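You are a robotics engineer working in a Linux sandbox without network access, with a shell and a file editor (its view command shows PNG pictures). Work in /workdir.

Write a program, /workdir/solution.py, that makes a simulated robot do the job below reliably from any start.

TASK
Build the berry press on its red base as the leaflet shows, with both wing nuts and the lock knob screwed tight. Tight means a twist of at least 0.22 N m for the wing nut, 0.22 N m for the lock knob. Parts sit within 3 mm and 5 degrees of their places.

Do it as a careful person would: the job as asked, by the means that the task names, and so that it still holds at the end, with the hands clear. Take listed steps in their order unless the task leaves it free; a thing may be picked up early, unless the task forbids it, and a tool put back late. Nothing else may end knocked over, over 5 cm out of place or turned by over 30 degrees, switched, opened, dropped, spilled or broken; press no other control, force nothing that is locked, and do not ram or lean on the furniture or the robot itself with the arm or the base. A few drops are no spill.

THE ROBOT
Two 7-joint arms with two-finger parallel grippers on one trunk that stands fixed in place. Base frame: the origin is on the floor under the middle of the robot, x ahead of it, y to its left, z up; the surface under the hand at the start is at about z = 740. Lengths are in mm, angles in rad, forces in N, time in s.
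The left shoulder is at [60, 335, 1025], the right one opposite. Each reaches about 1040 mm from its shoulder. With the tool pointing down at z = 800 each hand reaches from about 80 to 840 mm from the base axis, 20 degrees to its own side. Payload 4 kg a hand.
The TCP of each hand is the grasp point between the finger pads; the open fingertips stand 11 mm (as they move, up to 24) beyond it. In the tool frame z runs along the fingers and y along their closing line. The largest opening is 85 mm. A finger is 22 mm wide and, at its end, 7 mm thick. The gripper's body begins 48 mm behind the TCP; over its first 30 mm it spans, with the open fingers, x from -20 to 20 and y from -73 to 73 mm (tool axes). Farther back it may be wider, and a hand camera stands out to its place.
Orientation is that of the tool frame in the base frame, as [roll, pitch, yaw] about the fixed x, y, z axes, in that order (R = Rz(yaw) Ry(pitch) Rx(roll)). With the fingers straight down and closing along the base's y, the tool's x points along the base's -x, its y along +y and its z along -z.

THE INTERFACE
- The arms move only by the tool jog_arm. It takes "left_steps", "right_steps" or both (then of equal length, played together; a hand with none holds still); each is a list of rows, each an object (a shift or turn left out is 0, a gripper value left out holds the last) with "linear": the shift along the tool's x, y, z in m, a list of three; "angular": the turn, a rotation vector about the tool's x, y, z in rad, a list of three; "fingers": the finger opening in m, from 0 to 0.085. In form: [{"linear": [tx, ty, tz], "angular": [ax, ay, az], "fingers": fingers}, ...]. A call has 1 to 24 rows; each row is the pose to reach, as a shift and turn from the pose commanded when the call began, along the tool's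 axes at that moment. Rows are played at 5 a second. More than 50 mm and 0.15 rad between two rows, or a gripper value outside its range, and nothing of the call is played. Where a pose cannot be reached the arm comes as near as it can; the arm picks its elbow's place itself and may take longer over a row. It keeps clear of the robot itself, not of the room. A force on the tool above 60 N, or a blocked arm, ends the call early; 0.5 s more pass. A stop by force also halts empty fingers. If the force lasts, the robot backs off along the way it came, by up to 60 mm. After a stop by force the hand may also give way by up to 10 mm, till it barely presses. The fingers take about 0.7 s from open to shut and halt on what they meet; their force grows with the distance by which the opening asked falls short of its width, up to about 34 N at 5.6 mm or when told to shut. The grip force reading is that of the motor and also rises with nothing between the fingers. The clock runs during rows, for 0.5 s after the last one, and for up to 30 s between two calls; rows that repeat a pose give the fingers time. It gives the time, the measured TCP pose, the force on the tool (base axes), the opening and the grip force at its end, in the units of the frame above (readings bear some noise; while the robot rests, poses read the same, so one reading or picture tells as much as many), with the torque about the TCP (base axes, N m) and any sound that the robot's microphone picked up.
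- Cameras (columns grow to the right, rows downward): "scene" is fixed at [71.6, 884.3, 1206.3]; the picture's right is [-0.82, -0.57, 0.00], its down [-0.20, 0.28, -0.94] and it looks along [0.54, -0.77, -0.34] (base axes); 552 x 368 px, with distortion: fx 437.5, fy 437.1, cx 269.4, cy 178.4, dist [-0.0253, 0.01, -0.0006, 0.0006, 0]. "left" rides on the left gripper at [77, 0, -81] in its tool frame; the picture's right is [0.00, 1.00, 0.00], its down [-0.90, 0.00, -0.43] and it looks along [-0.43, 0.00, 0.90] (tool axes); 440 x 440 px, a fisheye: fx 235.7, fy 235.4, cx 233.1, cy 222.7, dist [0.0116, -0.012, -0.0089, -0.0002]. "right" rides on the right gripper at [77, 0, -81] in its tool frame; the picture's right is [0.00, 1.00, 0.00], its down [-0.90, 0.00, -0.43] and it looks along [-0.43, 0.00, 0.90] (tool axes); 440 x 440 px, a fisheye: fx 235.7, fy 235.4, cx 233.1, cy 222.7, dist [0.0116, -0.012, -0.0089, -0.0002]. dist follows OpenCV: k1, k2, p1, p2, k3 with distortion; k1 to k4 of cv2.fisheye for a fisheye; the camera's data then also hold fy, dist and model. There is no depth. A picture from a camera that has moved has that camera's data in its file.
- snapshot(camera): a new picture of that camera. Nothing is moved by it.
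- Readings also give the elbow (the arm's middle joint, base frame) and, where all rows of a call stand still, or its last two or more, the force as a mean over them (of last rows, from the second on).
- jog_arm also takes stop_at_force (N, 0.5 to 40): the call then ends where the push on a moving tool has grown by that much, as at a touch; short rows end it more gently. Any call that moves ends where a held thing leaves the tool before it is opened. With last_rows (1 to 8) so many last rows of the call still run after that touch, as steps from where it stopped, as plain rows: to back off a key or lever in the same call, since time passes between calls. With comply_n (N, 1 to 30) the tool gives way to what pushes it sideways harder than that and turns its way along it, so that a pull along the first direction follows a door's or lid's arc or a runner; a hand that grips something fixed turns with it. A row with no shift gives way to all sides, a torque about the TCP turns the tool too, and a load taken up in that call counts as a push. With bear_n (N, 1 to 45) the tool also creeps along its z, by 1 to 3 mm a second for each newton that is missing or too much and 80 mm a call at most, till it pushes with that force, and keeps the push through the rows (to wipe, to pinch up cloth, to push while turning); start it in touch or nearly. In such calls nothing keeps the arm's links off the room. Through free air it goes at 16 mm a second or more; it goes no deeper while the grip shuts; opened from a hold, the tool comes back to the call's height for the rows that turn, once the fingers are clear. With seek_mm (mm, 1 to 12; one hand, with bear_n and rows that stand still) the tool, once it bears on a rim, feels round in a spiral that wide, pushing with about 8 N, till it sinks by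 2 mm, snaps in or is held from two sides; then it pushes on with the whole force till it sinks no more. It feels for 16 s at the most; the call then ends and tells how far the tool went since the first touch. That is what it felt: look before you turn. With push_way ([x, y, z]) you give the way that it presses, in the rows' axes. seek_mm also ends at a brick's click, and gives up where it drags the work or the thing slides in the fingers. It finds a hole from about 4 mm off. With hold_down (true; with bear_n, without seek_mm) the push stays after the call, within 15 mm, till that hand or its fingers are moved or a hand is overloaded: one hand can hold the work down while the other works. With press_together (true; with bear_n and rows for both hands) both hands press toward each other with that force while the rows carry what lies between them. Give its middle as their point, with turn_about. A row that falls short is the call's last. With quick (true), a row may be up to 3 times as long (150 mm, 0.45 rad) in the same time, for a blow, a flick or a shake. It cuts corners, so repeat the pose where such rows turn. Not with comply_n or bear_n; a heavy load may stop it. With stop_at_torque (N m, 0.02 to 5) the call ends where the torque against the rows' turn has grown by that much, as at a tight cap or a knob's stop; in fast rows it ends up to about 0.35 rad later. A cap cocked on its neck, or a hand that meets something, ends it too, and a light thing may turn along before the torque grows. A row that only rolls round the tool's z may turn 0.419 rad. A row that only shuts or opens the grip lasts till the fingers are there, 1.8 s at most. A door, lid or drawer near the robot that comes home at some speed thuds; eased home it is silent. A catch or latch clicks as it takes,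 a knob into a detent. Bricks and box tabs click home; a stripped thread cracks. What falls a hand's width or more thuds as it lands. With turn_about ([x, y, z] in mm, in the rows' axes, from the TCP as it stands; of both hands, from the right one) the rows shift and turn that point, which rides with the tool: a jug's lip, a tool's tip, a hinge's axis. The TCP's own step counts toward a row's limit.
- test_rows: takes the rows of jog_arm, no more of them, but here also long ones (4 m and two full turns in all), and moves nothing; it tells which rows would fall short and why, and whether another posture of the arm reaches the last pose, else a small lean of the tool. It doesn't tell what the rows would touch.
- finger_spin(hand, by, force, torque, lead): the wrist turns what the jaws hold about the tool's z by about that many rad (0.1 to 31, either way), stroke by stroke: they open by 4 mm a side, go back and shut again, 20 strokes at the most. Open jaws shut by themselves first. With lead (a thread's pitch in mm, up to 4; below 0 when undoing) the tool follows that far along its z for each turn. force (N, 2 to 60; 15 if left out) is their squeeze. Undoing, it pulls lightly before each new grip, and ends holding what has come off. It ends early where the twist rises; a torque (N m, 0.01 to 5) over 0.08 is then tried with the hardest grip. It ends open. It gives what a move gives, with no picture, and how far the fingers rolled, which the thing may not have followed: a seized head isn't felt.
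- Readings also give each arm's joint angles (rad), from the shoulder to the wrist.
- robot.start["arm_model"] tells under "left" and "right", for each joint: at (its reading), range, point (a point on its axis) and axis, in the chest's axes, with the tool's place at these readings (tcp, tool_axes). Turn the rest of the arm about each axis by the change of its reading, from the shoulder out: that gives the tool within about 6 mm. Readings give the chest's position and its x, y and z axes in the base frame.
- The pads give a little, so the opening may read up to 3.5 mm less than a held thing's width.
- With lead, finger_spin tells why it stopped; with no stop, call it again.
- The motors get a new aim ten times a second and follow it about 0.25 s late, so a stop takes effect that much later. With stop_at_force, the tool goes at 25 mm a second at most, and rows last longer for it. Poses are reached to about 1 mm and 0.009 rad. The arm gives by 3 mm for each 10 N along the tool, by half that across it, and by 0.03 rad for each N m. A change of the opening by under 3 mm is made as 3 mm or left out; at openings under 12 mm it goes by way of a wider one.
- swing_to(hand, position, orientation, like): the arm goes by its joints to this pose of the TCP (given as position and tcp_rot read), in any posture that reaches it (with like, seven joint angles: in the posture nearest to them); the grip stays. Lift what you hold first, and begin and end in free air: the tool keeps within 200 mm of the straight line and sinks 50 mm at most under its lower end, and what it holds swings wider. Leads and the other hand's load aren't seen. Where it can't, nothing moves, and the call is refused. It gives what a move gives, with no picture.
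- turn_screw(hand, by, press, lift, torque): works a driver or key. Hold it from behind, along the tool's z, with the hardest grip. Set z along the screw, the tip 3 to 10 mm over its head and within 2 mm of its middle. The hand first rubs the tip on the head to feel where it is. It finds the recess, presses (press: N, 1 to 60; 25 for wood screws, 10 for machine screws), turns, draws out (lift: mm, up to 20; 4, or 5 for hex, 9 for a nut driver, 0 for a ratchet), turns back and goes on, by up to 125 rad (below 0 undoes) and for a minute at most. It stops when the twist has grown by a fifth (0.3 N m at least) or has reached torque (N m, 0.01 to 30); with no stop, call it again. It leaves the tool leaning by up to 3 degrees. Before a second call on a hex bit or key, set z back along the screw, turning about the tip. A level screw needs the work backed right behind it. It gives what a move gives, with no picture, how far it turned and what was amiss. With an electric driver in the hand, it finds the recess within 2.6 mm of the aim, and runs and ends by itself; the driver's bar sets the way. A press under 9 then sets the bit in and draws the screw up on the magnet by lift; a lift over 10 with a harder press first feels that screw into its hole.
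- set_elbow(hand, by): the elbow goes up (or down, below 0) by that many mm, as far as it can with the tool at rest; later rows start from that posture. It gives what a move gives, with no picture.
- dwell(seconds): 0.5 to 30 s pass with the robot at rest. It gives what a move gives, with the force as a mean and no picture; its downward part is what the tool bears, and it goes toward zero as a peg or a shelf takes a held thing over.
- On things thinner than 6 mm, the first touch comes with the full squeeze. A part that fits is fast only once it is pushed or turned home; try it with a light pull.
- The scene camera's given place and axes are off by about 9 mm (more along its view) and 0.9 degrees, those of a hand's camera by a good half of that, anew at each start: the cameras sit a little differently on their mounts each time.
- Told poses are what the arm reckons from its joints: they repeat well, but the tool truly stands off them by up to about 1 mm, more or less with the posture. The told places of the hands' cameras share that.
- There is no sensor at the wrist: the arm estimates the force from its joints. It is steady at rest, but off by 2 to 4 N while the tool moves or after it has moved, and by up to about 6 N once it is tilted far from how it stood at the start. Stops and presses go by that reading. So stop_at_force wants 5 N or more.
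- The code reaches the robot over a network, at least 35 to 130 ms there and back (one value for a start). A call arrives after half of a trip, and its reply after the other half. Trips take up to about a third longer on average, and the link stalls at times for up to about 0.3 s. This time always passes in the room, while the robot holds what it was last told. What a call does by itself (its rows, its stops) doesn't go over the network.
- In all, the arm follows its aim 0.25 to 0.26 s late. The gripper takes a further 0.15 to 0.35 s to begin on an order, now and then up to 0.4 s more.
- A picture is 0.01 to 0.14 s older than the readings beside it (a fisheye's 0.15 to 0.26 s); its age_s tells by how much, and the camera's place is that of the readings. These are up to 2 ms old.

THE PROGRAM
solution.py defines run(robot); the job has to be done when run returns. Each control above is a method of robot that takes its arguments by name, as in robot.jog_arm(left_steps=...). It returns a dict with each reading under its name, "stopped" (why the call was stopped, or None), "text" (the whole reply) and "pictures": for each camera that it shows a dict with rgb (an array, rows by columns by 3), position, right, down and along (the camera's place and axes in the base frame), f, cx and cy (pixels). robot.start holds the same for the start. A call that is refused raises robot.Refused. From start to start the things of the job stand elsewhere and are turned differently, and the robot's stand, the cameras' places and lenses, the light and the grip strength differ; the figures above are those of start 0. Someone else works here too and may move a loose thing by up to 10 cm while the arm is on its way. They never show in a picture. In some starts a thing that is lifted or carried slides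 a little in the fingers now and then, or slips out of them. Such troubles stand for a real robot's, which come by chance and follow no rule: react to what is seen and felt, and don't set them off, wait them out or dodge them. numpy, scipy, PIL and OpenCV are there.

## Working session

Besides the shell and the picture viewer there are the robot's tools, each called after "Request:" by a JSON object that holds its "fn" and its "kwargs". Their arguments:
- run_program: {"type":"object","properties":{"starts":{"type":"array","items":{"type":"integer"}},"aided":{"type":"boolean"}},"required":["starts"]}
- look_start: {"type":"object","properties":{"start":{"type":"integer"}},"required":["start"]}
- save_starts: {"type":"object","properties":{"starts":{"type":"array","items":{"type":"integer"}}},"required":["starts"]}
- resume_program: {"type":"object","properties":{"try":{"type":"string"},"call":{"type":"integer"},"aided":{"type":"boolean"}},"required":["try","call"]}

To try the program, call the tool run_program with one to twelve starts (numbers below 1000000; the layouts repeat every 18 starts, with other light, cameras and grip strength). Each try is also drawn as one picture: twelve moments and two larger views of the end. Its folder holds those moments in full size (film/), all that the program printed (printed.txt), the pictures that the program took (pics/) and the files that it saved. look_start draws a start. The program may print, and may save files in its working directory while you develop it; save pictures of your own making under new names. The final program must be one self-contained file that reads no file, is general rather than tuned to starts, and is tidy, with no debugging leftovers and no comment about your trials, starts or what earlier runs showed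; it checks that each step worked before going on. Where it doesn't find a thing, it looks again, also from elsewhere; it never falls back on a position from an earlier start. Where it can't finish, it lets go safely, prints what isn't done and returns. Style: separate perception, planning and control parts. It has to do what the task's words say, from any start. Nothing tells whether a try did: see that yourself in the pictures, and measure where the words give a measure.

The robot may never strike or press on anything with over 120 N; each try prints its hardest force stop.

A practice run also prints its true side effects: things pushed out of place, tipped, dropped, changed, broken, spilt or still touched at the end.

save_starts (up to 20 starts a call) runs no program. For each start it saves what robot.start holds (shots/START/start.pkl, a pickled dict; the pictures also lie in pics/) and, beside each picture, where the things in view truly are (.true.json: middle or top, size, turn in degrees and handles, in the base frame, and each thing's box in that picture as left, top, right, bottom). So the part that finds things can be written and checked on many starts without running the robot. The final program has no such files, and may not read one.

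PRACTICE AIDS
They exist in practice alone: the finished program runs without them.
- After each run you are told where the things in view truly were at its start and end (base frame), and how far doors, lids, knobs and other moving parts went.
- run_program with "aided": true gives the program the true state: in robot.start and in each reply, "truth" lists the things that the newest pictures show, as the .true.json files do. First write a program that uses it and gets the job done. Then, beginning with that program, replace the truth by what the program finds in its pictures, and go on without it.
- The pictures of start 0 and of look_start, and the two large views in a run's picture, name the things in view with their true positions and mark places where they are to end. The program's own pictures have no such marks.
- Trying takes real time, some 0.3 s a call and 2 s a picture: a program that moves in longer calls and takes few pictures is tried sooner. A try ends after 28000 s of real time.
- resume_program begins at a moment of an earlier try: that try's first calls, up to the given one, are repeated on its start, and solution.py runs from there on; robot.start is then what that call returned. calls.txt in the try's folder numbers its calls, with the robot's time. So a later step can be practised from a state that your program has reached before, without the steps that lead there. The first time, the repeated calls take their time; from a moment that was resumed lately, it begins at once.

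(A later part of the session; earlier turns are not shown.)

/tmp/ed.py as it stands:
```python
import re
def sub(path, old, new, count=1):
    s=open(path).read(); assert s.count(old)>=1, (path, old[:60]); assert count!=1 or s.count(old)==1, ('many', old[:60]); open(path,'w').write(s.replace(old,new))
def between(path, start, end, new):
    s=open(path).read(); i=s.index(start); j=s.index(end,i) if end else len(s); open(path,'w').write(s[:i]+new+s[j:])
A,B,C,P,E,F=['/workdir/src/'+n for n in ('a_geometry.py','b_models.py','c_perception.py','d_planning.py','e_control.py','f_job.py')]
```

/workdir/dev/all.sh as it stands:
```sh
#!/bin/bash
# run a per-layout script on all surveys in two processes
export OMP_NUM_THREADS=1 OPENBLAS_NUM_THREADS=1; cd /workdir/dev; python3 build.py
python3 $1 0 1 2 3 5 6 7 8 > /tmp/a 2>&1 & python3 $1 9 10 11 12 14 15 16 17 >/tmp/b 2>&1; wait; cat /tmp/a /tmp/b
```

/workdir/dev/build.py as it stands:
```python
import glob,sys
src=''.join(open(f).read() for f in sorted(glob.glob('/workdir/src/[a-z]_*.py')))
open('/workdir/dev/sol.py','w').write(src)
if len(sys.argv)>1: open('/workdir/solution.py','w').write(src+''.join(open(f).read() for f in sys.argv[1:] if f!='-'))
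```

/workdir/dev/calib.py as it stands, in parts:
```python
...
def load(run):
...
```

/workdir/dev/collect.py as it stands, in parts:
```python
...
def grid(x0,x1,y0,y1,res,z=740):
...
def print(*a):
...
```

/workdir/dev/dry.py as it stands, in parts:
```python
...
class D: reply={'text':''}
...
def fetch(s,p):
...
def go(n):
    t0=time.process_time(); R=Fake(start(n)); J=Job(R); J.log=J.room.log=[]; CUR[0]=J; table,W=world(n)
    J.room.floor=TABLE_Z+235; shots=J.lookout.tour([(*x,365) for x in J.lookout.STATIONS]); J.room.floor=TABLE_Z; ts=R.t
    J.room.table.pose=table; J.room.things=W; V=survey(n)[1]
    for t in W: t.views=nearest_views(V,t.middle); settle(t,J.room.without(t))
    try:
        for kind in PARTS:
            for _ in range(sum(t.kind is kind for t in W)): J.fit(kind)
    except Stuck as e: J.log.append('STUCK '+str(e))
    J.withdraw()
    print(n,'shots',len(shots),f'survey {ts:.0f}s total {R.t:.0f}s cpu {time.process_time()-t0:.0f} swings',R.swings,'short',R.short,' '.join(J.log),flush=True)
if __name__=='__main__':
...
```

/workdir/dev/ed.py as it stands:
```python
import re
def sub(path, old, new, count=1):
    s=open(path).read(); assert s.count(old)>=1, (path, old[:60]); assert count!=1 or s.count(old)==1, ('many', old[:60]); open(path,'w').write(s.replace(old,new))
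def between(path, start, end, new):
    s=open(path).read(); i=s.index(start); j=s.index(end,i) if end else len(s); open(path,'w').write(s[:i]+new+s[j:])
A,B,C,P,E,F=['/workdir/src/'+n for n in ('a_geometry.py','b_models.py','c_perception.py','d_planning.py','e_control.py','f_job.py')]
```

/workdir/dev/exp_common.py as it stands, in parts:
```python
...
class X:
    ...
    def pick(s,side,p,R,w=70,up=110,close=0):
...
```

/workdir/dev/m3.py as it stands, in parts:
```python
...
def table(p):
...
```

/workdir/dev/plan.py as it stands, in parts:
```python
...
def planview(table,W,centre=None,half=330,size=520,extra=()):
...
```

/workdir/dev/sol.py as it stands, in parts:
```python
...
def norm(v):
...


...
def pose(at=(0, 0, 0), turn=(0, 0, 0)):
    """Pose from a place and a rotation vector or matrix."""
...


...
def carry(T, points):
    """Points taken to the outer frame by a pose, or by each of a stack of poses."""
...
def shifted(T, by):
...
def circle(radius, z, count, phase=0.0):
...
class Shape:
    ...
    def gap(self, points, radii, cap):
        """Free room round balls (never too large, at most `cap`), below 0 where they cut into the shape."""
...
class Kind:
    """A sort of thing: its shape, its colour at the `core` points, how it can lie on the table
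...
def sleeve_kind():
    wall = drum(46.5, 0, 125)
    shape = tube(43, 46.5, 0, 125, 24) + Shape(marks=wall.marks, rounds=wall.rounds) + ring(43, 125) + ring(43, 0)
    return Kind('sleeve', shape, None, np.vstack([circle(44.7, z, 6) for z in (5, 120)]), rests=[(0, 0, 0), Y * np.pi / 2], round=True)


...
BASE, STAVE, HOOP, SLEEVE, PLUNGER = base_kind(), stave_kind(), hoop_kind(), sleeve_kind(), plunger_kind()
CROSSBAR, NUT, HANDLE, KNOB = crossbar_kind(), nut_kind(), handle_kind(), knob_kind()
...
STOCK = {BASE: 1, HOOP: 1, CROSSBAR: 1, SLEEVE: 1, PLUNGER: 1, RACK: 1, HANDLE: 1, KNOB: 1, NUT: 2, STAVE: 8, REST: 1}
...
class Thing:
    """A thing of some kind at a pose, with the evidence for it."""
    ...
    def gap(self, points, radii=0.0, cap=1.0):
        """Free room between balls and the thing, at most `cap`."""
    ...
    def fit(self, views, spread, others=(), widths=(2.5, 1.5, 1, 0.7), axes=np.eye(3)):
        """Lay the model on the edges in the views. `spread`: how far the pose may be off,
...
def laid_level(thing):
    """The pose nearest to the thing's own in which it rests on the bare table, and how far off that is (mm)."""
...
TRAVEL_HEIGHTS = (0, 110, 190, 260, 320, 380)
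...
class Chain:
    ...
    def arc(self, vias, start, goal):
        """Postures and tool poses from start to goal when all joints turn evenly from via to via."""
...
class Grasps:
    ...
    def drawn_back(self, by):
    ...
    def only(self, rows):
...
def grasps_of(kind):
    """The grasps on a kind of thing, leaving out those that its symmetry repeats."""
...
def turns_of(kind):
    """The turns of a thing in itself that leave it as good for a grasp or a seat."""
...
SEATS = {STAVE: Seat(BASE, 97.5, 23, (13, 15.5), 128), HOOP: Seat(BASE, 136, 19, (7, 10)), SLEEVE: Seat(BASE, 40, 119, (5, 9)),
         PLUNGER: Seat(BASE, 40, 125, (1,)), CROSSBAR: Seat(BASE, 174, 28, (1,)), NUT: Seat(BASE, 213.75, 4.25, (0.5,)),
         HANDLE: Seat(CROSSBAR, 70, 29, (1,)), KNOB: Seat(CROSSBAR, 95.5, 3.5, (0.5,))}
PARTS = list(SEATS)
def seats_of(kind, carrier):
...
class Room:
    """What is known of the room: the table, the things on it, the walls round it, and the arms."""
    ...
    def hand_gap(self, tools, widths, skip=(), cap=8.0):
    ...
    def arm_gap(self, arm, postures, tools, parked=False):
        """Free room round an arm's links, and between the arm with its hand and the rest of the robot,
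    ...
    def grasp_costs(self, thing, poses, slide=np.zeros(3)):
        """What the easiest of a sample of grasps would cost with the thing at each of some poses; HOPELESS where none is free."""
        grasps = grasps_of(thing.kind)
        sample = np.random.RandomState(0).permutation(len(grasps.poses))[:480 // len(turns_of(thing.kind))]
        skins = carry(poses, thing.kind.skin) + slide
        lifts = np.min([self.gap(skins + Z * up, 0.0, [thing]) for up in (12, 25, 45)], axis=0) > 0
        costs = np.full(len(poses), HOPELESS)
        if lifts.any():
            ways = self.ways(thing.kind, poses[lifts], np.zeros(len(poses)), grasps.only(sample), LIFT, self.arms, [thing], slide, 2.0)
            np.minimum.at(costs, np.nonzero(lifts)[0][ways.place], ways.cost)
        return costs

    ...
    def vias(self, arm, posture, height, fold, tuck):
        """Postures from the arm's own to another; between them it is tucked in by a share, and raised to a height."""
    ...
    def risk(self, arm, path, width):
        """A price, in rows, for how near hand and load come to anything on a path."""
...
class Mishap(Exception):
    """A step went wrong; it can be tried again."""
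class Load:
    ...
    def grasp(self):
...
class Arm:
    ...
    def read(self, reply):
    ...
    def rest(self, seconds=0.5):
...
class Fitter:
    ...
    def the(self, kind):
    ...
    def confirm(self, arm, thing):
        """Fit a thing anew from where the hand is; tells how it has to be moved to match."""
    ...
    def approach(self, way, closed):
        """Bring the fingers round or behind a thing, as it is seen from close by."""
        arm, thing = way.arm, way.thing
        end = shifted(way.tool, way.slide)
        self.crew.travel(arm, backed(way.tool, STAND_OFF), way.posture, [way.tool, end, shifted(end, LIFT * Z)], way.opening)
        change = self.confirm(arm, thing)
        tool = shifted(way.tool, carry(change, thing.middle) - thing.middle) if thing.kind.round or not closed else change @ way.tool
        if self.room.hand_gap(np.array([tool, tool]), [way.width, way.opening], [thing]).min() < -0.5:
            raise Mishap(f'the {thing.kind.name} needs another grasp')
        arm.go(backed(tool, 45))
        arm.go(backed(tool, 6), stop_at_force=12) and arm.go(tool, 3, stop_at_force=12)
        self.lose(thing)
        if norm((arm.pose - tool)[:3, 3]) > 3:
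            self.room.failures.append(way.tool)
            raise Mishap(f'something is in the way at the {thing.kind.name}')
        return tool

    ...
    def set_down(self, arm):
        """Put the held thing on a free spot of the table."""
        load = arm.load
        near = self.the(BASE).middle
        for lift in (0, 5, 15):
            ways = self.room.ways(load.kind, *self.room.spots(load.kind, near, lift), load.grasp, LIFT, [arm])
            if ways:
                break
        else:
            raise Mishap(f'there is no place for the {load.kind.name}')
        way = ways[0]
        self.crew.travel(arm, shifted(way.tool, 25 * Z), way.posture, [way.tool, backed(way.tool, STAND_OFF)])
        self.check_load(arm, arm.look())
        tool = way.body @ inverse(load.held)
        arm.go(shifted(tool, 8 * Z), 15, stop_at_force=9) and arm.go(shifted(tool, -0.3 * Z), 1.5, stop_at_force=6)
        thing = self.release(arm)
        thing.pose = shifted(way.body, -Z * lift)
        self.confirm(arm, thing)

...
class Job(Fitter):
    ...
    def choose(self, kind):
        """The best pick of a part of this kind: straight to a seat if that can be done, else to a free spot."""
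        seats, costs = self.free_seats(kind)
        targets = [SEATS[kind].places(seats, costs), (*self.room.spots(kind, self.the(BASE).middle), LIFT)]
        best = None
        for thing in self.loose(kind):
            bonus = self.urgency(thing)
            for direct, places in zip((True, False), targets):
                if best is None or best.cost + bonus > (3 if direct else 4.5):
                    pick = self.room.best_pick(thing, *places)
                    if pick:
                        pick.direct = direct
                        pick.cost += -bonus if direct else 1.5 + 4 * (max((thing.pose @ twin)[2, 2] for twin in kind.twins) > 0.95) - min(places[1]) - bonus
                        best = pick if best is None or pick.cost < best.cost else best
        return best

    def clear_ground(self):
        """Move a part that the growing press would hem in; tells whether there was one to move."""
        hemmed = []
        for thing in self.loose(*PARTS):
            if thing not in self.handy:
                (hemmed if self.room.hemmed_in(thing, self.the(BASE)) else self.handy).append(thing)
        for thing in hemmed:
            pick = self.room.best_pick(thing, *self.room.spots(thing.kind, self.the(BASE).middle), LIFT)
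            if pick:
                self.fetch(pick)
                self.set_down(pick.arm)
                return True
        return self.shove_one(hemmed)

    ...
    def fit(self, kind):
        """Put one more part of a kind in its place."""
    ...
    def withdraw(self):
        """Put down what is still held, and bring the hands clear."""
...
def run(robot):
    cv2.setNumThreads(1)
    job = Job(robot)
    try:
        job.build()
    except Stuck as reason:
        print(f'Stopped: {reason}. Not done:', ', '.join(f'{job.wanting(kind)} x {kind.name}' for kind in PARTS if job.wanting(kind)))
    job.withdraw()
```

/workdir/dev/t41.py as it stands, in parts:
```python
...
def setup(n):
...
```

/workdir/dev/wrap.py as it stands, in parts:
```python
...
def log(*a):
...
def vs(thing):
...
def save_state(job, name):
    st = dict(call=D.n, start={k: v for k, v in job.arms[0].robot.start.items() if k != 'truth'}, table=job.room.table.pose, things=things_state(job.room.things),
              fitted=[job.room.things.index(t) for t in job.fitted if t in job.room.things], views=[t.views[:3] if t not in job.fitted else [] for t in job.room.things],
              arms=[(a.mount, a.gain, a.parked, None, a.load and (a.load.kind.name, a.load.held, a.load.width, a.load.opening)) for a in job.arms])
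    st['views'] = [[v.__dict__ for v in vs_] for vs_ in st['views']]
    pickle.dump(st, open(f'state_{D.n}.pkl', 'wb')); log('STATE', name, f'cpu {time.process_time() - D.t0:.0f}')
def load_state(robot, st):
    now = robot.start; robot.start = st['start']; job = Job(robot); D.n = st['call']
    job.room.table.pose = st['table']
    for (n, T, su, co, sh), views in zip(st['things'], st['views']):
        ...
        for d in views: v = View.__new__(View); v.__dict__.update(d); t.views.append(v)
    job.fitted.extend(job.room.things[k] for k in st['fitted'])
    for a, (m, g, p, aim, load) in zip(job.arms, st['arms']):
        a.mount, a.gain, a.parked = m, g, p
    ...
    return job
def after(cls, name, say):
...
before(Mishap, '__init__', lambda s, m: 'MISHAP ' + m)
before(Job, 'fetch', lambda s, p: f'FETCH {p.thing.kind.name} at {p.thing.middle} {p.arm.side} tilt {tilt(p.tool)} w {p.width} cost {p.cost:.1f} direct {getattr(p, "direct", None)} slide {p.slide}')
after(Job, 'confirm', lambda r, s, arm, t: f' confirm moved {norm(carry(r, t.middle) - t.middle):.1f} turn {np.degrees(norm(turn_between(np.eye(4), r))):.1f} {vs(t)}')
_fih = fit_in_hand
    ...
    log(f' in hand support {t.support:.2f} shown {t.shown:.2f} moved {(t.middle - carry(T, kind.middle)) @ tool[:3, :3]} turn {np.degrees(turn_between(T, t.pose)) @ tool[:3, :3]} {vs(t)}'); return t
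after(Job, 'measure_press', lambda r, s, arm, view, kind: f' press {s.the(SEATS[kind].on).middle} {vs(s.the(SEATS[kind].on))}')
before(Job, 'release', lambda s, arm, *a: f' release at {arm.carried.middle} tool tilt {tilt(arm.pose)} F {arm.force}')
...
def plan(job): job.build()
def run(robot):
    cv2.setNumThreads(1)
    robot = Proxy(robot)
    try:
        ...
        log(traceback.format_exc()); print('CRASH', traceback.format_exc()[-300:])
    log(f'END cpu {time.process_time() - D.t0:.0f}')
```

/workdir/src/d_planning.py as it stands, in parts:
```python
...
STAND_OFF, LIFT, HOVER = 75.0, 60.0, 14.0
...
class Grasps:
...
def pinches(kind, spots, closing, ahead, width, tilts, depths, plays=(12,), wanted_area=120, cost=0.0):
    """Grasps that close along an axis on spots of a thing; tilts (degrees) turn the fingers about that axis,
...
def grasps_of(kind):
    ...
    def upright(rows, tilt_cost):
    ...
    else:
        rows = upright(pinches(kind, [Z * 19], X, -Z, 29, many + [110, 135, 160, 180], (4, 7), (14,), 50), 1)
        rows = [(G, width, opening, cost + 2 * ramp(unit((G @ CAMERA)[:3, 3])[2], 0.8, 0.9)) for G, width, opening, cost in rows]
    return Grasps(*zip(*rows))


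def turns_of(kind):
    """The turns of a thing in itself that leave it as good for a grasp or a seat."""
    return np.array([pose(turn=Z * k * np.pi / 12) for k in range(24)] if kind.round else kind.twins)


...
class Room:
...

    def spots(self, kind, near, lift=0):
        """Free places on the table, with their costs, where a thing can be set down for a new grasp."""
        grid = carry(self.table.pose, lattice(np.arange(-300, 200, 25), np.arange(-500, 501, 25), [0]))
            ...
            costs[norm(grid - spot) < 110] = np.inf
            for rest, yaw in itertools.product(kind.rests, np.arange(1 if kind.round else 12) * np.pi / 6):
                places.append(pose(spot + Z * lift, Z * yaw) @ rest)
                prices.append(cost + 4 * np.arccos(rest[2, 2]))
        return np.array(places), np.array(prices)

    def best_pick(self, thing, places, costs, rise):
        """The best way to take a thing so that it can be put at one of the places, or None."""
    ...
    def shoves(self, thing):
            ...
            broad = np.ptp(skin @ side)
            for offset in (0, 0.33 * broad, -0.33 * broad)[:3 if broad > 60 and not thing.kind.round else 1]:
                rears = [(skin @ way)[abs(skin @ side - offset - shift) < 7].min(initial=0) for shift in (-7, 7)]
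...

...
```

```bash
cd /workdir/dev; cat > t44.py <<'E'
from t41 import *
rs=np.random.RandomState(int(sys.argv[1]))
KINDS={k.name:k for k in STOCK}
for name,ri in [a.split(':') for a in sys.argv[2:]]:
    kind=KINDS[name]
    for rep in range(4):
        n=rs.choice([0,1,2,5,9,10,14,16,17]); J=setup(n); room=J.room; base=J.the(BASE)
        room.things=[t for t in room.things if t.kind not in PARTS[:PARTS.index(kind)+1]]
        for k in PARTS[:PARTS.index(kind)]:
            seats=seats_of(k,J.the(SEATS[k].on))
            for T in (seats[::8] if k is NUT else seats):
                t=Thing(k,shifted(T,-Z*8*(k is NUT))); room.things.append(t); J.fitted.append(t); J.tight.append(t)
        while True:
            at=carry(room.table.pose,[rs.uniform(-300,100),rs.uniform(-480,480),0])
            t=Thing(kind,pose(at,Z*rs.uniform(0,7))@kind.rests[int(ri)])
            if room.gap(carry(t.pose,kind.skin)[None]+3*Z,0.,cap=20)[0]>4 and min(norm((at-a.chain.shoulder)[:2]) for a in J.arms)<780: break
        room.things.append(t); t0=time.process_time(); sol.MOVES_PER_PART=8
        try: J.fit(kind)
        except Stuck as e: J.log.append('STUCK')
        print(name,ri,n,at[:2].round(),f'cpu {time.process_time()-t0:.0f}',' '.join(J.log)[:260],flush=True)
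E
export OMP_NUM_THREADS=1; (python3 t44.py 1 "lock knob:1" "lock knob:2" "wing nut:2" "wing nut:1" > /tmp/a 2>&1 & python3 t44.py 2 sleeve:1 plunger:1 crossbar:1 handle:1 stave:1 >/tmp/b 2>&1; wait; cat /tmp/a /tmp/b) | sed 's/\/c[-0-9.]*//g'
```

```text
lock knob 1 10 [ 469. -868.] cpu 20  knob:r0/w29>0T  knob:r0/w29>0T  knob:r0/w29>0T  knob:r0/w29>0T  knob:r0/w29>0T  knob:r0/w29>0T  knob:r0/w29>0T  knob:r0/w29>0T STUCK
lock knob 1 16 [575. 392.] cpu 20  knob:l20/w29>20T  knob:l0/w29>0T  knob:l0/w29>0T  knob:l0/w29>0T  knob:l0/w29>0T  knob:l0/w29>0T  knob:l0/w29>0T  knob:l0/w29>0T STUCK
lock knob 1 10 [ 358. -800.] cpu 20  knob:r0/w29>0T  knob:r0/w29>0T  knob:r0/w29>0T  knob:r0/w29>0T  knob:r0/w29>0T  knob:r0/w29>0T  knob:r0/w29>0T  knob:r0/w29>0T STUCK
lock knob 1 2 [820. 288.] cpu 23 SHOVEknob[820. 288.][-49. 118.]t20 SHOVEknob[774. 399.][-118.   49.]t20  knob:l0/w29>0T  knob:l0/w29>0T  knob:l0/w29>0T  knob:l0/w29>0T  knob:l0/w29>0T  knob:l0/w29>0T STUCK
lock knob 2 16 [365. 584.] cpu 2  knob:l20/w29>48 TWl0
lock knob 2 1 [ 478. -423.] cpu 2  knob:r40/w29>24 TWr12
lock knob 2 17 [ 485. -107.] cpu 3  knob:l30/w29>90 TWl3
lock knob 2 5 [ 721. -158.] cpu 1  knob:r40/w29>24 TWr3
wing nut 2 9 [ 609. -428.] cpu 8 SHOVE nut[ 609. -428.][-20.  20.]t1 SHOVE nut[ 595. -414.][-26.  11.]t1 SHOVE nut[ 577. -406.][-26.  11.]t1 SHOVE nut[ 558. -399.][-28.   0.]t1 SHOVE nut[ 538. -399.][-28.   0.]t1 SHOVE nut[ 518. -399.][-18. -44.]t20 SHOVE nut[ 503. -436.][ 26. -11.]t1 SHOVE n
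wing nut 2 0 [ 744. -190.] cpu 9 SHOVE nut[ 744. -190.][-44. -18.]t20 SHOVE nut[ 707. -206.][-26. -11.]t1 SHOVE nut[ 688. -213.][-26. -11.]t1 SHOVE nut[ 670. -221.][-26. -11.]t1 SHOVE nut[ 651. -229.][-15.  35.]t1 SHOVE nut[ 640. -201.][100. -41.]t34 SHOVE nut[ 732. -239.][-26. -11.]t20 SHOVE
wing nut 2 17 [ 634. -419.] cpu 9 SHOVE nut[ 634. -419.][-11. -26.]t1 SHOVE nut[ 626. -438.][-11. -26.]t1 SHOVE nut[ 619. -456.][-11. -26.]t1 SHOVE nut[ 611. -475.][-11. -26.]t1 SHOVE nut[ 603. -493.][-11. -26.]t1 SHOVE nut[ 596. -511.][-11. -26.]t1 SHOVE nut[ 588. -530.][ -0. -28.]t1 SHOVE nu
wing nut 2 9 [ 654. -381.] cpu 9 SHOVE nut[ 654. -381.][ -0. -28.]t1 SHOVE nut[ 654. -401.][ -0. -28.]t1 SHOVE nut[ 654. -421.][ -0. -28.]t1 SHOVE nut[ 654. -441.][ -0. -28.]t1 SHOVE nut[ 654. -461.][ -0. -28.]t1 SHOVE nut[ 654. -481.][ -0. -28.]t34 SHOVE nut[ 654. -501.][-48.  48.]t20 SHOVE 
wing nut 1 0 [551.  13.] cpu 44 STUCK
wing nut 1 16 [494. 335.] cpu 6 SHOVE nut[494. 335.][128.   0.]t49 g nut:l0/w44>0 TWl0
wing nut 1 5 [500. 300.] cpu 3 g nut:l24/w44>24 TWr12
wing nut 1 16 [595. 482.] cpu 6 SHOVE nut[595. 482.][  -0. -128.]t20 g nut:l0/w44>0 TWl0
sleeve 1 17 [519. 383.] cpu 6 SHOVEeeve[519. 383.][35. 15.]t1 SHOVEeeve[547. 394.][ 15. -35.]t20 SHOVEeeve[558. 367.][ 11. -26.]t20 SHOVEeeve[566. 348.][ 11. -26.]t20 SHOVEeeve[574. 330.][44. 18.]t1 SHOVEeeve[611. 345.][35. 15.]t20 SHOVEeeve[638. 356.][26. 11.]t20 SHOVEeeve[657. 364.][26. 
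sleeve 1 17 [ 664. -120.] cpu 3 leeve:l59/w5>36T leeve:r0/w5>0
sleeve 1 17 [ 648. -449.] cpu 3 leeve:l73/w5>36T leeve:r0/w5>0
sleeve 1 2 [725. 466.] cpu 2 leeve:l78/w5>12
plunger 1 0 [463. 485.] cpu 3 unger:l32/w31>75T unger:l12/w31>12
plunger 1 1 [449. 305.] cpu 2 unger:l67/w31>36
plunger 1 17 [666. 423.] cpu 2 unger:l20/w31>90T unger:l24/w31>24
plunger 1 16 [818. 408.] cpu 7 SHOVEnger[818. 408.][-108.    0.]t34 SHOVEnger[718. 408.][-28.   0.]t20 SHOVEnger[698. 408.][ -0. -48.]t20 SHOVEnger[698. 368.][ -0. -28.]t20 SHOVEnger[698. 348.][ -0. -28.]t20 SHOVEnger[698. 328.][-48.   0.]t20 SHOVEnger[658. 328.][ -0. -28.]t34 SHOVEnger[658
crossbar 1 16 [818. 328.] cpu 3 SHOVEsbar[818. 328.][-81.  34.]t20 ssbar:l54/w10>36
crossbar 1 1 [498. 374.] cpu 1 ssbar:r42/w10>48
crossbar 1 17 [803. 381.] cpu 2 SHOVEsbar[803. 381.][-49. 118.]t1 ssbar:l42/w10>48
crossbar 1 2 [ 724. -224.] cpu 1 ssbar:r0/w14>90
handle 1 5 [ 785. -256.] cpu 6 andle:r12/w18>12T andle:r0/w18>0T andle:l44/w8>46
handle 1 17 [ 564. -332.] cpu 2 andle:r44/w8>46
handle 1 5 [758.  48.] cpu 3 andle:l24/w18>24T andle:r44/w8>46
handle 1 10 [ 661. -200.] cpu 3 andle:r44/w8>46
stave 1 9 [ 772. -374.] cpu 9 g nut:r0/w44>0T g nut:l25/w44>65T g nut:l0/w44>0T g nut:l16/w44>74T stave:r10/w12>80
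stave 1 17 [ 713. -321.] cpu 1 stave:r30/w12>60
stave 1 10 [ 459. -739.] cpu 1 stave:r30/w12>60
stave 1 16 [625. 586.] cpu 1 stave:l40/w12>50
```

```bash
cd /workdir/dev; cat > /tmp/e3.py <<'E'
from ed import *
sub(P,"[:3 if broad > 60 and not thing.kind.round else 1]","[:3 if broad > 60 and not (thing.kind.round and abs(thing.pose[2, 2]) > 0.9) else 1]")
sub(P,"return np.array([pose(turn=Z * k * np.pi / 12) for k in range(24)] if kind.round else kind.twins)","return np.array([pose(turn=Z * k * np.pi / 12) @ twin for k in range(24 if kind.round else 1) for twin in kind.twins])")
sub(B,"""    return Kind('sleeve', shape, None, np.vstack([circle(44.7, z, 6) for z in (5, 120)]), rests=[(0, 0, 0), Y * np.pi / 2], round=True)""",
"""    return Kind('sleeve', shape, None, np.vstack([circle(44.7, z, 6) for z in (5, 120)]), rests=[(0, 0, 0), Y * np.pi / 2],
                twins=[pose(Z * 125, X * np.pi)], round=True)""")
sub(P,"""        rows = upright(pinches(kind, [Z * 19], X, -Z, 29, many + [110, 135, 160, 180], (4, 7), (14,), 50), 1)
""","""        rows = upright(pinches(kind, [Z * 19], X, -Z, 29, many + [110, 135, 160, 180], (4, 7), (14,), 50), 1)
        rows += pinches(kind, [Z * 15.5], X, -Z, 29, (118, 125, 132), (3, 5), (14,), 25, cost=3)
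""")
sub(F,"targets = [SEATS[kind].places(seats, costs), (*self.room.spots(kind, self.the(BASE).middle), LIFT)]","targets = [SEATS[kind].places(seats, costs), self.room.spots(kind, self.the(BASE).middle)]")
sub(F,"self.room.best_pick(thing, *self.room.spots(thing.kind, self.the(BASE).middle), LIFT)","self.room.best_pick(thing, *self.room.spots(thing.kind, self.the(BASE).middle))")
sub(F,"""        near = self.the(BASE).middle
        for lift in (0, 5, 15):
            ways = self.room.ways(load.kind, *self.room.spots(load.kind, near, lift), load.grasp, LIFT, [arm])
            if ways:
                break
        else:
            raise Mishap(f'there is no place for the {load.kind.name}')
""","""        for drops in ((0, 4), (8, 15)):
            places, costs, rise = self.room.spots(load.kind, self.the(BASE).middle, drops)
            ways = self.room.ways(load.kind, places, costs, load.grasp, rise, [arm])
            if ways:
                break
        else:
            raise Mishap(f'there is no place for the {load.kind.name}')
""")
sub(F,"        thing.pose = shifted(way.body, -Z * lift)\n","        thing.pose = laid_level(Thing(thing.kind, way.body))[0]\n")
sub(P,'''    def spots(self, kind, near, lift=0):
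        """Free places on the table, with their costs, where a thing can be set down for a new grasp."""''','''    def spots(self, kind, near, drops=(0, 4)):
        """Free places, at most a little over the table, where a thing can be let go for a new grasp; their costs,
        and the rise from there. Only what is not stood up may be dropped so."""''')
sub(P,'''                places.append(pose(spot + Z * lift, Z * yaw) @ rest)
                prices.append(cost + 4 * np.arccos(rest[2, 2]))
        return np.array(places), np.array(prices)''','''                for drop in drops[:1 if kind is not KNOB or rest[2, 2] > 0.99 else None]:
                    places.append(pose(spot + Z * drop, Z * yaw) @ rest)
                    prices.append(cost + 4 * np.arccos(rest[2, 2]) + drop / 4)
        return np.array(places), np.array(prices), LIFT''')
E
python3 /tmp/e3.py; sed -i 's/np.arange(1 if kind.round else 12) \* np.pi \/ 6/np.arange(1 if kind.round and abs(rest[2, 2]) > 0.99 else 12) * np.pi \/ 6/' ../src/d_planning.py; grep -n "def spots" -A28 ../src/d_planning.py
```

```text
432:    def spots(self, kind, near, drops=(0, 4)):
433-        """Free places, at most a little over the table, where a thing can be let go for a new grasp; their costs,
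434-        and the rise from there. Only what is not stood up may be dropped so."""
435-        grid = carry(self.table.pose, lattice(np.arange(-300, 200, 25), np.arange(-500, 501, 25), [0]))
436-        free = np.min([thing.gap(grid + Z * z, 0.0, 250) for thing in self.things for z in (4, 45)], axis=0)
437-        edge = carry(inverse(self.table.pose), grid)[:, 0] + TABLE_HALF[0]
438-        extent = max(norm(kind.corners[:, :2]).max(), 0.7 * kind.radius)
439-        shoulder = min((arm.chain.shoulder for arm in self.arms), key=lambda shoulder: norm(shoulder - near))
440-        far = norm((grid - shoulder)[:, :2])
441-        costs = 2 * ramp(free - extent, 100, 15) + 2 * ramp(far, 540, 740) + 2 * ramp(far, 420, 300) \
442-            + ramp(edge - extent, 70, 20) + norm(grid - near) / 500
443-        costs[(free < extent + 15) | (edge < extent + 20)] = np.inf
444-        places, prices = [], []
445-        for _ in range(6):
446-            spot, cost = grid[costs.argmin()], costs.min()
447-            costs[norm(grid - spot) < 110] = np.inf
448-            for rest, yaw in itertools.product(kind.rests, np.arange(1 if kind.round and abs(rest[2, 2]) > 0.99 else 12) * np.pi / 6):
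449-                for drop in drops[:1 if kind is not KNOB or rest[2, 2] > 0.99 else None]:
450-                    places.append(pose(spot + Z * drop, Z * yaw) @ rest)
451-                    prices.append(cost + 4 * np.arccos(rest[2, 2]) + drop / 4)
452-        return np.array(places), np.array(prices), LIFT
453-
454-    def best_pick(self, thing, places, costs, rise):
455-        """The best way to take a thing so that it can be put at one of the places, or None."""
456-        kind, slide, best = thing.kind, self.way_out(thing), None
457-        for shallower in (0, 2, 4) if slide is not None else ():
458-            if best and best.cost < min(costs) + 3 + shallower:
459-                break
460-            grasps = grasps_of(kind).drawn_back(shallower)
```

```bash
cd /workdir/dev; cat > /tmp/e4.py <<'E'
from ed import *
between(P,'    def spots(self, kind, near, drops','        grid = carry','''    def spots(self, kind, near, drop=0):
        """Free places on the table, or a little over it, where a thing can be let go for a new grasp; their costs,
        and the rise from there."""
''')
sub(P,'''        shoulder = min((arm.chain.shoulder for arm in self.arms), key=lambda shoulder: norm(shoulder - near))
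        far = norm((grid - shoulder)[:, :2])
''','''        far = np.min([norm((grid - arm.chain.shoulder)[:, :2]) for arm in self.arms], axis=0)
''')
between(P,'        for _ in range(6):\n            spot, cost','    def best_pick','''        for _ in range(7):
            spot, cost = grid[costs.argmin()], costs.min()
            costs[norm(grid - spot) < 110] = np.inf
            for rest in kind.rests:
                for yaw in np.arange(1 if kind.round and abs(rest[2, 2]) > 0.99 else 12) * np.pi / 6:
                    places.append(pose(spot + Z * drop, Z * yaw) @ rest)
                    prices.append(cost + 4 * np.arccos(rest[2, 2]))
        return np.array(places), np.array(prices), LIFT

''')
sub(F,"""        for drops in ((0, 4), (8, 15)):
            places, costs, rise = self.room.spots(load.kind, self.the(BASE).middle, drops)
""","""        for drop in (0, 5, 15):
            places, costs, rise = self.room.spots(load.kind, self.the(BASE).middle, drop)
""")
E
python3 /tmp/e4.py; python3 build.py; export OMP_NUM_THREADS=1; (python3 t44.py 1 "lock knob:1" "lock knob:2" > /tmp/a 2>&1 & python3 t44.py 2 sleeve:1 plunger:1 >/tmp/b 2>&1; wait; cat /tmp/a /tmp/b) | sed 's/\/c[-0-9.]*//g'
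```

```text
lock knob 1 10 [ 469. -868.] cpu 29  knob:r0/w29>0T  knob:r0/w29>0T  knob:r0/w29>0T  knob:r0/w29>0T  knob:r0/w29>0T  knob:r0/w29>0T  knob:r0/w29>0T  knob:r0/w29>0T STUCK
lock knob 1 16 [575. 392.] cpu 5  knob:l48/w29>68T  knob:l12/w29>12 TWl0
lock knob 1 10 [ 358. -800.] cpu 29  knob:r0/w29>0T  knob:r0/w29>0T  knob:r0/w29>0T  knob:r0/w29>0T  knob:r0/w29>0T  knob:r0/w29>0T  knob:r0/w29>0T  knob:r0/w29>0T STUCK
lock knob 1 2 [820. 288.] cpu 31 SHOVEknob[820. 288.][-49. 118.]t20 SHOVEknob[774. 399.][-118.   49.]t20  knob:l0/w29>0T  knob:l0/w29>0T  knob:l0/w29>0T  knob:l0/w29>0T  knob:l0/w29>0T  knob:l0/w29>0T STUCK
lock knob 2 16 [365. 584.] cpu 2  knob:l20/w29>48 TWl0
lock knob 2 1 [ 478. -423.] cpu 2  knob:r40/w29>24 TWr12
lock knob 2 17 [ 485. -107.] cpu 3  knob:l30/w29>90 TWl3
lock knob 2 5 [ 721. -158.] cpu 2  knob:r40/w29>24 TWr3
sleeve 1 17 [519. 383.] cpu 6 leeve:r54/w5>36T leeve:l0/w5>0
sleeve 1 17 [ 664. -120.] cpu 2 leeve:r82/w5>12
sleeve 1 17 [ 648. -449.] cpu 5 leeve:l73/w5>36T leeve:l0/w5>0
sleeve 1 2 [725. 466.] cpu 2 leeve:l78/w5>12
plunger 1 0 [463. 485.] cpu 4 unger:l32/w31>75T unger:l12/w31>12
plunger 1 1 [449. 305.] cpu 2 unger:l67/w31>36
plunger 1 17 [666. 423.] cpu 4 unger:l20/w31>90T unger:l0/w31>0
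   SHORT [ 91.18 762.25 864.  ] [-1.46  1.81 -0.95 -0.15  3.81 -3.03 -0.28]
   SHORT [ 91.18 762.25 881.  ] [-1.46  1.81 -0.95 -0.15  3.81 -3.03 -0.28]
   SHORT [ 91.49 786.25 881.  ] [-1.46  1.81 -0.95 -0.15  3.81 -3.03 -0.28]
   SHORT [ 91.84 813.25 881.  ] [-1.46  1.81 -0.95 -0.15  3.81 -3.03 -0.28]
plunger 1 16 [818. 408.] cpu 8 SHOVEnger[818. 408.][-108.    0.]t34 SHOVEnger[718. 408.][-118.  -49.]t1 unger:l20/w31>90T unger:l0/w31>0
```

```bash
cd /workdir/dev; cat > /tmp/e5.py <<'E'
from ed import *
sub(P,"prices.append(cost + 4 * np.arccos(rest[2, 2]))","prices.append(cost + 2.5 * np.arccos(rest[2, 2]) ** 2)")
W='/workdir/dev/wrap.py'
sub(W,"fitted=[job.room.things.index(t) for t in job.fitted if t in job.room.things],","fitted=[job.room.things.index(t) for t in job.fitted if t in job.room.things], tight=[job.room.things.index(t) for t in job.tight],")
sub(W,"    job.fitted.extend(job.room.things[k] for k in st['fitted'])\n","    job.fitted.extend(job.room.things[k] for k in st['fitted']); job.tight.extend(job.room.things[k] for k in st['tight'])\n")
sub(W,"after(Job, 'measure_press', lambda r, s, arm, view, kind: f' press {s.the(SEATS[kind].on).middle} {vs(s.the(SEATS[kind].on))}')",
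"""_fst = fit_standing
def fit_standing(kind, T, *a):
    t = _fst(kind, T, *a); log(f' press support {t.support:.2f} shown {t.shown:.2f} moved {t.middle - carry(T, kind.middle)} {vs(t)}'); return t
_fot = fit_on_thread
def fit_on_thread(kind, T, *a):
    t = _fot(kind, T, *a); log(f' on thread score {t.score:.2f} shown {t.shown:.2f} moved {t.middle - carry(T, kind.middle)} {vs(t)}'); return t
def _told(name):
    old = getattr(Job, name)
    def new(*a): r = old(*a); log(f' {name} turns {r:.1f}'); return r
    setattr(Job, name, staticmethod(new))
_told('fork_down'); _told('roll_down')
after(Room, 'hemmed_in', lambda r, s, t, b: r and f'HEMMED {t.kind.name} {t.middle}')""")
sub(W,"""    except Stuck as e:
        log('STUCK', e); print('STUCK', e)
""","""        job.withdraw()
    except Stuck as e:
        log('STUCK', e); print('STUCK', e); job.withdraw()
""")
sub(W,"slide {p.slide}')\nafter(Room, 'best_twist'","slide {p.slide} to {carry(p.end, p.thing.kind.middle)}')\nafter(Room, 'best_twist'")
sub(W,"def run(robot):","def summary():\n    L = open('log.txt').read().splitlines()\n    print(' | '.join(l.split('] ', 1)[1][:44] for l in L if 'MISHAP' in l or 'turns' in l)[:600], f'| {D.t:.0f}s')\ndef run(robot):")
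sub(W,"    log(f'END cpu {time.process_time() - D.t0:.0f}')","    log(f'END cpu {time.process_time() - D.t0:.0f}'); summary()")
E
python3 /tmp/e5.py; cd ..; time dev/all.sh dry.py 2>&1 | uniq -c | sed 's/stave://g; s/w36\///g; s/\/c[-0-9.]*//g; s/shots.*total//' | cut -c5-480
```

```text
  1 0  693s cpu 41 swings 15 short 0 l52>38 l20>70 l20>20 l64>30 l38>52 l38>52 l10/slide20>80T l10/w12>10 SHOVEtave[823. 217.][-81. -34.]t20 l20>70T l20>20 hoop:l0/w19>0 leeve:r12/w5>12 unger:r24/w31>24 ssbar:r12/w10>12 g nut:r0/w44>90 TWl0 g nut:r0/w44>90 TWr3 andle:r24/w23>24  knob:l24/w29>24 TWl12
  1 1  697s cpu 44 swings 8 short 0 r52>38 l19>70 l20>70 l30>60 l38>52 r38>52 l20>70T r20/w12>20 l20>70T l30/w12>30 hoop:l0/w19>0 leeve:r12/w5>12 unger:r24/w31>24 ssbar:r25/w10>24 g nut:r0/w44>90 TWl15 g nut:r0/w44>90 TWr0 andle:r12/w23>12  knob:l24/w29>24 TWl12
  1 2  732s cpu 49 swings 24 short 0 r20>70 r20>70 r30>60 l30>60 l30>60 l38>52 l20>70T l10/w12>10 SHOVEtave[831. 390.][-128.    0.]t34 l30>60T l20>20 hoop:l0/w19>0 leeve:r12/w5>12 unger:r12/w31>12 ssbar:r15/w10>12 g nut:r0/w44>90 TWl0 g nut:r0/w44>90 TWr3 andle:r24/w23>24  knob:l12/w29>12 TWl9
  1 3  834s cpu 100 swings 32 short 0 r30>60T g nut:r0/w44>0T SHOVEtave[739. -47.][62. 62.]t34 SHOVEtave[659. 135.][-26.  11.]t20 r20>70 r10>10 r55>38 r30>60 l30/slide40>60 l38>52 l20>70T l20/w12>20 l30>60T l20>20 hoop:l0/w19>0 leeve:r24/w5>24 unger:r12/w31>12 ssbar:r12/w10>12 g nut:r0/w44>90 TWr0 g nut:r0/w44>90 TWl3 andle:r12/w23>12  knob:l24/w29>24 TWr9
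  1 5  77s cpu 23 swings 5 short 0 l10>80T r20 !no_free_route r20 !no_free_route r20 !no_free_route r20 !no_free_route r20 !no_free_route r20 !no_free_route r20 !no_free_route r20 !no_free_route r20 !no_free_route r20 !no_free_route r20 !no_free_route r20 !no_free_route r20 !no_free_route r20 !no_free_route r20 !no_free_route r20 !no_free_route r20 !no_free_route r20 !no_free_route r20 !no_free_route r20 !no_free_route r20 !no_free_route r20 !no_free_route r20 !no_free_ro
  1 6  703s cpu 38 swings 9 short 0 l20>20 l3>70 l44>38 l30>60 r38>52 l38>52T l20/w12>20 r43>38T l30/w12>30 l31>60T l30/w12>30 hoop:l12/w19>12 leeve:r12/w5>12 unger:r12/w31>12 ssbar:r3/w10>12 g nut:r0/w44>90 TWr21 g nut:r0/w44>90 TWr0 andle:r12/w23>12  knob:r24/w29>24 TWr12
  1 7  740s cpu 43 swings 14 short 0 g nut:r0/w44>0T r38>52 l22>60 l25>70 l20/w12>70 r30>60 r60>30 l38>52T l10/w12>10 l30>60T l20/w12>20 hoop:l0/w19>0 leeve:r12/w5>12 unger:r12/w31>12 ssbar:r24/w10>24 g nut:r0/w44>90 TWl0 g nut:r0/w44>90 TWr3 SHOVEndle[ 814. -185.][-128.    0.]t20 andle:r24/w23>24  knob:l12/w29>12 TWl6
  1 8  748s cpu 35 swings 15 short 0 g nut:r16/w44>16T SHOVEtave[842. -83.][-48. -48.]t49 l38>52 l10>10 l20>20 r20>70 l30>60 l20>70 l30>60T l10/w12>10 r20>70T r20/w12>20 hoop:l0/w19>0 leeve:l24/w5>24 unger:r36/w31>36 ssbar:r24/w10>24 g nut:r0/w44>90 TWl3 g nut:r0/w44>90 TWr9 andle:l24/w23>24  knob:l24/w29>24 TWl12
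  1 9  951s cpu 105 swings 14 short 0 g nut:r0/w44>0T g nut:r0/w44>0T g nut:r0/w44>0T g nut:r0/w44>0T g nut:r0/w44>0T g nut:r0/w44>0T g nut:r0/w44>0T g nut:r0/w44>0T r30>60 g nut:r0/w44>0T g nut:r0/w44>0T g nut:r0/w44>0T g nut:r0/w44>0T g nut:r0/w44>0T g nut:r0/w44>0T g nut:r0/w44>0T g nut:r0/w44>0T l20>20 l30>60 l38>52 l30>60 l38>52T l10/w12>10 l22>70T l20/w12>20 hoop:l0/w19>0 leeve:l24/w5>24 unger:r24/w31>24 ssbar:l12/w10>12 g nut:l0/w44>90 TWl21 g nut:r0/w44>90 TWl0 an
  1 10  685s cpu 49 swings 24 short 0 r30>60 r40/w12>40 r20>70 r52>38 r38>52 r10>80T r0/w12>0 r33>60T r0/w12>0 SHOVEtave[ 907. -381.][  0. 108.]t49 r30>60T r10>10 hoop:r0/w19>0 leeve:r0/w5>0 unger:r0/w31>0 ssbar:r30/w14>60 g nut:r0/w44>90 TWr0 g nut:r0/w44>90 TWr0 andle:r0/w23>0  knob:r12/w29>12 TWr0
  1 11  999s cpu 92 swings 10 short 0 g nut:r0/w44>0T g nut:r0/w44>0T g nut:r0/w44>0T g nut:r0/w44>0T g nut:r0/w44>0T g nut:r0/w44>0T g nut:r0/w44>0T g nut:r0/w44>0T l30>60 g nut:r0/w44>0T g nut:r0/w44>0T g nut:r0/w44>0T g nut:r0/w44>0T g nut:r0/w44>0T g nut:r0/w44>0T g nut:r0/w44>0T g nut:r0/w44>0T l35>30 l30>60 r30>60 r30>60 l20>70T l30/w12>30 l20>70T l30/w12>30 l34>60T l30>30 hoop:r0/w19>0 leeve:r12/w5>12 unger:r12/w31>12 ssbar:r12/w10>12 g nut:r0/w44>90 TWr6 g nut:r0/
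  1 12  740s cpu 44 swings 14 short 0 SHOVEtave[712. 212.][118.  49.]t34 l10>80 l25>60 l38>52 l38>52 l10>90T l10/w12>10 l38>52 l54>38T l10/w12>10 SHOVEtave[850. 501.][-128.    0.]t34 l30>60T l30>30 hoop:l0/w19>0 leeve:l12/w5>12 unger:l24/w31>24 ssbar:l24/w10>24 g nut:l0/w44>90 TWl21 g nut:r0/w44>90 TWl0 andle:l12/w23>12  knob:l24/w29>24 TWl15
  1 14  770s cpu 39 swings 25 short 0 g nut:r16/w44>16T r20>70 r30>60 l0>90 l20>70 l30>60 l38>52T l20/w12>20 l30>60T l20/w12>20 r38>52T l30>30 hoop:l12/w19>12 leeve:r0/w5>0 unger:r12/w31>12 ssbar:l15/w14>75 g nut:r0/w44>90 TWr0 g nut:r0/w44>90 TWl6 andle:r12/w23>12  knob:l24/w29>24 TWr9
  1 15  968s cpu 73 swings 23 short 0 g nut:l16/w44>16T g nut:r0/w44>0T g nut:r0/w44>0T g nut:r0/w44>0T g nut:r0/w44>0T g nut:r0/w44>0T g nut:r0/w44>0T g nut:r0/w44>0T l20/w12>20 l10/slide20>80T g nut:r0/w44>0T g nut:r0/w44>0T g nut:r0/w44>0T g nut:r0/w44>0T g nut:r0/w44>0T g nut:r0/w44>0T g nut:r0/w44>0T r10>10 r38>52 l30>60 l38>52 l38>52 l38>52T l20/w12>20 hoop:l0/w19>0 leeve:r24/w5>24 unger:r12/w31>12 ssbar:r14/w10>12 g nut:r0/w44>90 TWl0 g nut:r0/w44>90 TWr3 andle:r0/
  1 16  765s cpu 58 swings 10 short 0 l30>60 l52>38 l20>70 l38>52 l30>60T l0/w12>0 l20>70T l10>10 l30>60T l0/w12>0 l30>60T l0/w12>0 hoop:l0/w19>0 leeve:l0/w5>0 unger:l36/w31>36 ssbar:l9/w10>36 g nut:l16/w44>16T g nut:l0/w44>90 TWl0 SHOVE nut[865. 129.][-128.    0.]t34 g nut:l8/w44>8T g nut:l0/w44>90 TWl0 andle:l0/w23>0  knob:l12/w29>12 TWl0
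  1 17  674s cpu 47 swings 9 short 0 r30>60 l10>80 l36>52 l30>60 l60>30 l10>80T r0/w12>0 r38>52 l20>70T l0/w12>0 hoop:l0/w19>0 leeve:r0/w5>0 unger:r12/w31>12 ssbar:r0/w10>0 g nut:r0/w44>90 TWr0 g nut:r0/w44>90 TWl0 andle:r36/w23>36  knob:l12/w29>12 TWl3
real	8m33.743s
user	14m34.021s
sys	0m4.198s
```

```bash
cd /workdir/dev; cat > /tmp/e6.py <<'E'
from ed import *
sub(P,'''        grasps = grasps_of(thing.kind)
        sample = np.random.RandomState(0).permutation(len(grasps.poses))[:480 // len(turns_of(thing.kind))]
''','''        grasps = grasps_of(thing.kind).drawn_back(1.5)
        sample = np.random.RandomState(0).permutation(len(grasps.poses))[:480 // len(turns_of(thing.kind))]
''')
sub(P,"grasps.only(sample), LIFT, self.arms, [thing], slide, 2.0)","grasps.only(sample), LIFT, self.arms, [thing], slide)")
sub(F,"                self.fetch(pick)\n                self.set_down(pick.arm)\n                return True","                self.fetch(pick)\n                self.handy.append(self.set_down(pick.arm))\n                return True")
sub(F,"        self.confirm(arm, thing)\n\n    def measure_press","        self.confirm(arm, thing)\n        return thing\n\n    def measure_press")
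E
python3 /tmp/e6.py; python3 build.py; cat > t45.py <<'E'
from t41 import *
import dry
orr=Room.route
def route(s,arm,goal,posture,onward,width):
    r=orr(s,arm,goal,posture,onward,width)
    if r is None:
        print('NO ROUTE',arm.side,arm.pose,arm.posture,'\ngoal',goal,posture,len(onward),width)
        print('hand gaps',s.hand_gap(np.array([arm.pose,goal]),width,cap=60),'arm gaps',s.arm_gap(arm,np.array([arm.posture,posture]),np.array([arm.pose,goal])))
        c=arm.chain
        for h in TRAVEL_HEIGHTS:
            for fold,tuck in ((0,0),(.7,0),(.7,1)):
                v=s.vias(arm,posture,h,fold,tuck); q,T=c.arc(v,arm.pose,goal)
                print(h,fold,tuck,len(T),'risk',s.risk(arm,T,width),'arm',s.arm_gap(arm,q,T).min().round(),'hand',s.hand_gap(T,width,cap=30).round()[:12])
        cv2.imwrite('/workdir/view/a.png',planview(s.table.pose,s.things,(500,100),450,700)); sys.exit()
    return r
Room.route=route
dry.go(int(sys.argv[1]))
E
OMP_NUM_THREADS=1 python3 t45.py 5
```

```text
NO ROUTE left [[  0.15  -0.5    0.85 387.27]
 [ -0.09  -0.87  -0.49 566.51]
 [  0.98   0.    -0.17 814.07]
 [  0.     0.     0.     1.  ]] [-1.35  1.19  0.09  1.94  1.9  -1.48  0.02] 
goal [[   1.      0.     -0.    190.07]
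 [   0.     -1.     -0.    545.24]
 [   0.      0.     -1.   1094.9 ]
 [   0.      0.      0.      1.  ]] [-1.02 -0.16  0.    1.84 -0.    1.46  1.02] 0 50
hand gaps [56.98 60.  ] arm gaps [53.11 60.  ]
0 0 0 51 risk inf arm 26.0 hand [30. 30. 30. 30. 30. 29. 21. 30. 30. 26. 11. -3.]
0 0.7 0 51 risk inf arm 26.0 hand [30. 30. 30. 30. 30. 29. 21. 30. 30. 26. 11. -3.]
0 0.7 1 74 risk inf arm 17.0 hand [30. 30. 30. 30. 27. 23. 21. 20. 21. 23. 27. 30.]
110 0 0 54 risk inf arm 25.0 hand [30. 30. 30. 30. 30. 30. 30. 30. 29. 28. 28. 19.]
110 0.7 0 55 risk inf arm 45.0 hand [30. 30. 30. 30. 30. 30. 30. 30. 30. 30. 30. 30.]
110 0.7 1 74 risk inf arm 17.0 hand [30. 30. 30. 30. 27. 23. 21. 20. 21. 23. 27. 30.]
190 0 0 58 risk inf arm 24.0 hand [30. 30. 30. 30. 30. 29. 27. 27. 27. 27. 28. 28.]
190 0.7 0 61 risk inf arm 52.0 hand [30. 30. 30. 30. 30. 30. 30. 30. 30. 30. 30. 30.]
190 0.7 1 74 risk inf arm 17.0 hand [30. 30. 30. 30. 27. 23. 21. 20. 21. 23. 27. 30.]
260 0 0 61 risk inf arm 24.0 hand [30. 30. 30. 30. 30. 29. 27. 27. 29. 30. 30. 30.]
260 0.7 0 65 risk inf arm 52.0 hand [30. 30. 30. 30. 30. 30. 30. 30. 30. 30. 30. 30.]
260 0.7 1 74 risk inf arm 17.0 hand [30. 30. 30. 30. 27. 23. 21. 20. 21. 23. 27. 30.]
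320 0 0 64 risk inf arm 24.0 hand [30. 30. 30. 30. 30. 29. 27. 27. 29. 30. 30. 30.]
320 0.7 0 70 risk inf arm 52.0 hand [30. 30. 30. 30. 30. 30. 30. 30. 30. 30. 30. 30.]
320 0.7 1 74 risk inf arm 17.0 hand [30. 30. 30. 30. 27. 23. 21. 20. 21. 23. 27. 30.]
380 0 0 70 risk inf arm 24.0 hand [30. 30. 30. 30. 30. 29. 27. 27. 29. 30. 30. 30.]
380 0.7 0 84 risk inf arm 50.0 hand [30. 30. 30. 30. 30. 30. 30. 30. 30. 30. 30. 30.]
380 0.7 1 81 risk inf arm 17.0 hand [30. 30. 30. 30. 27. 23. 21. 20. 21. 23. 27. 30.]
```

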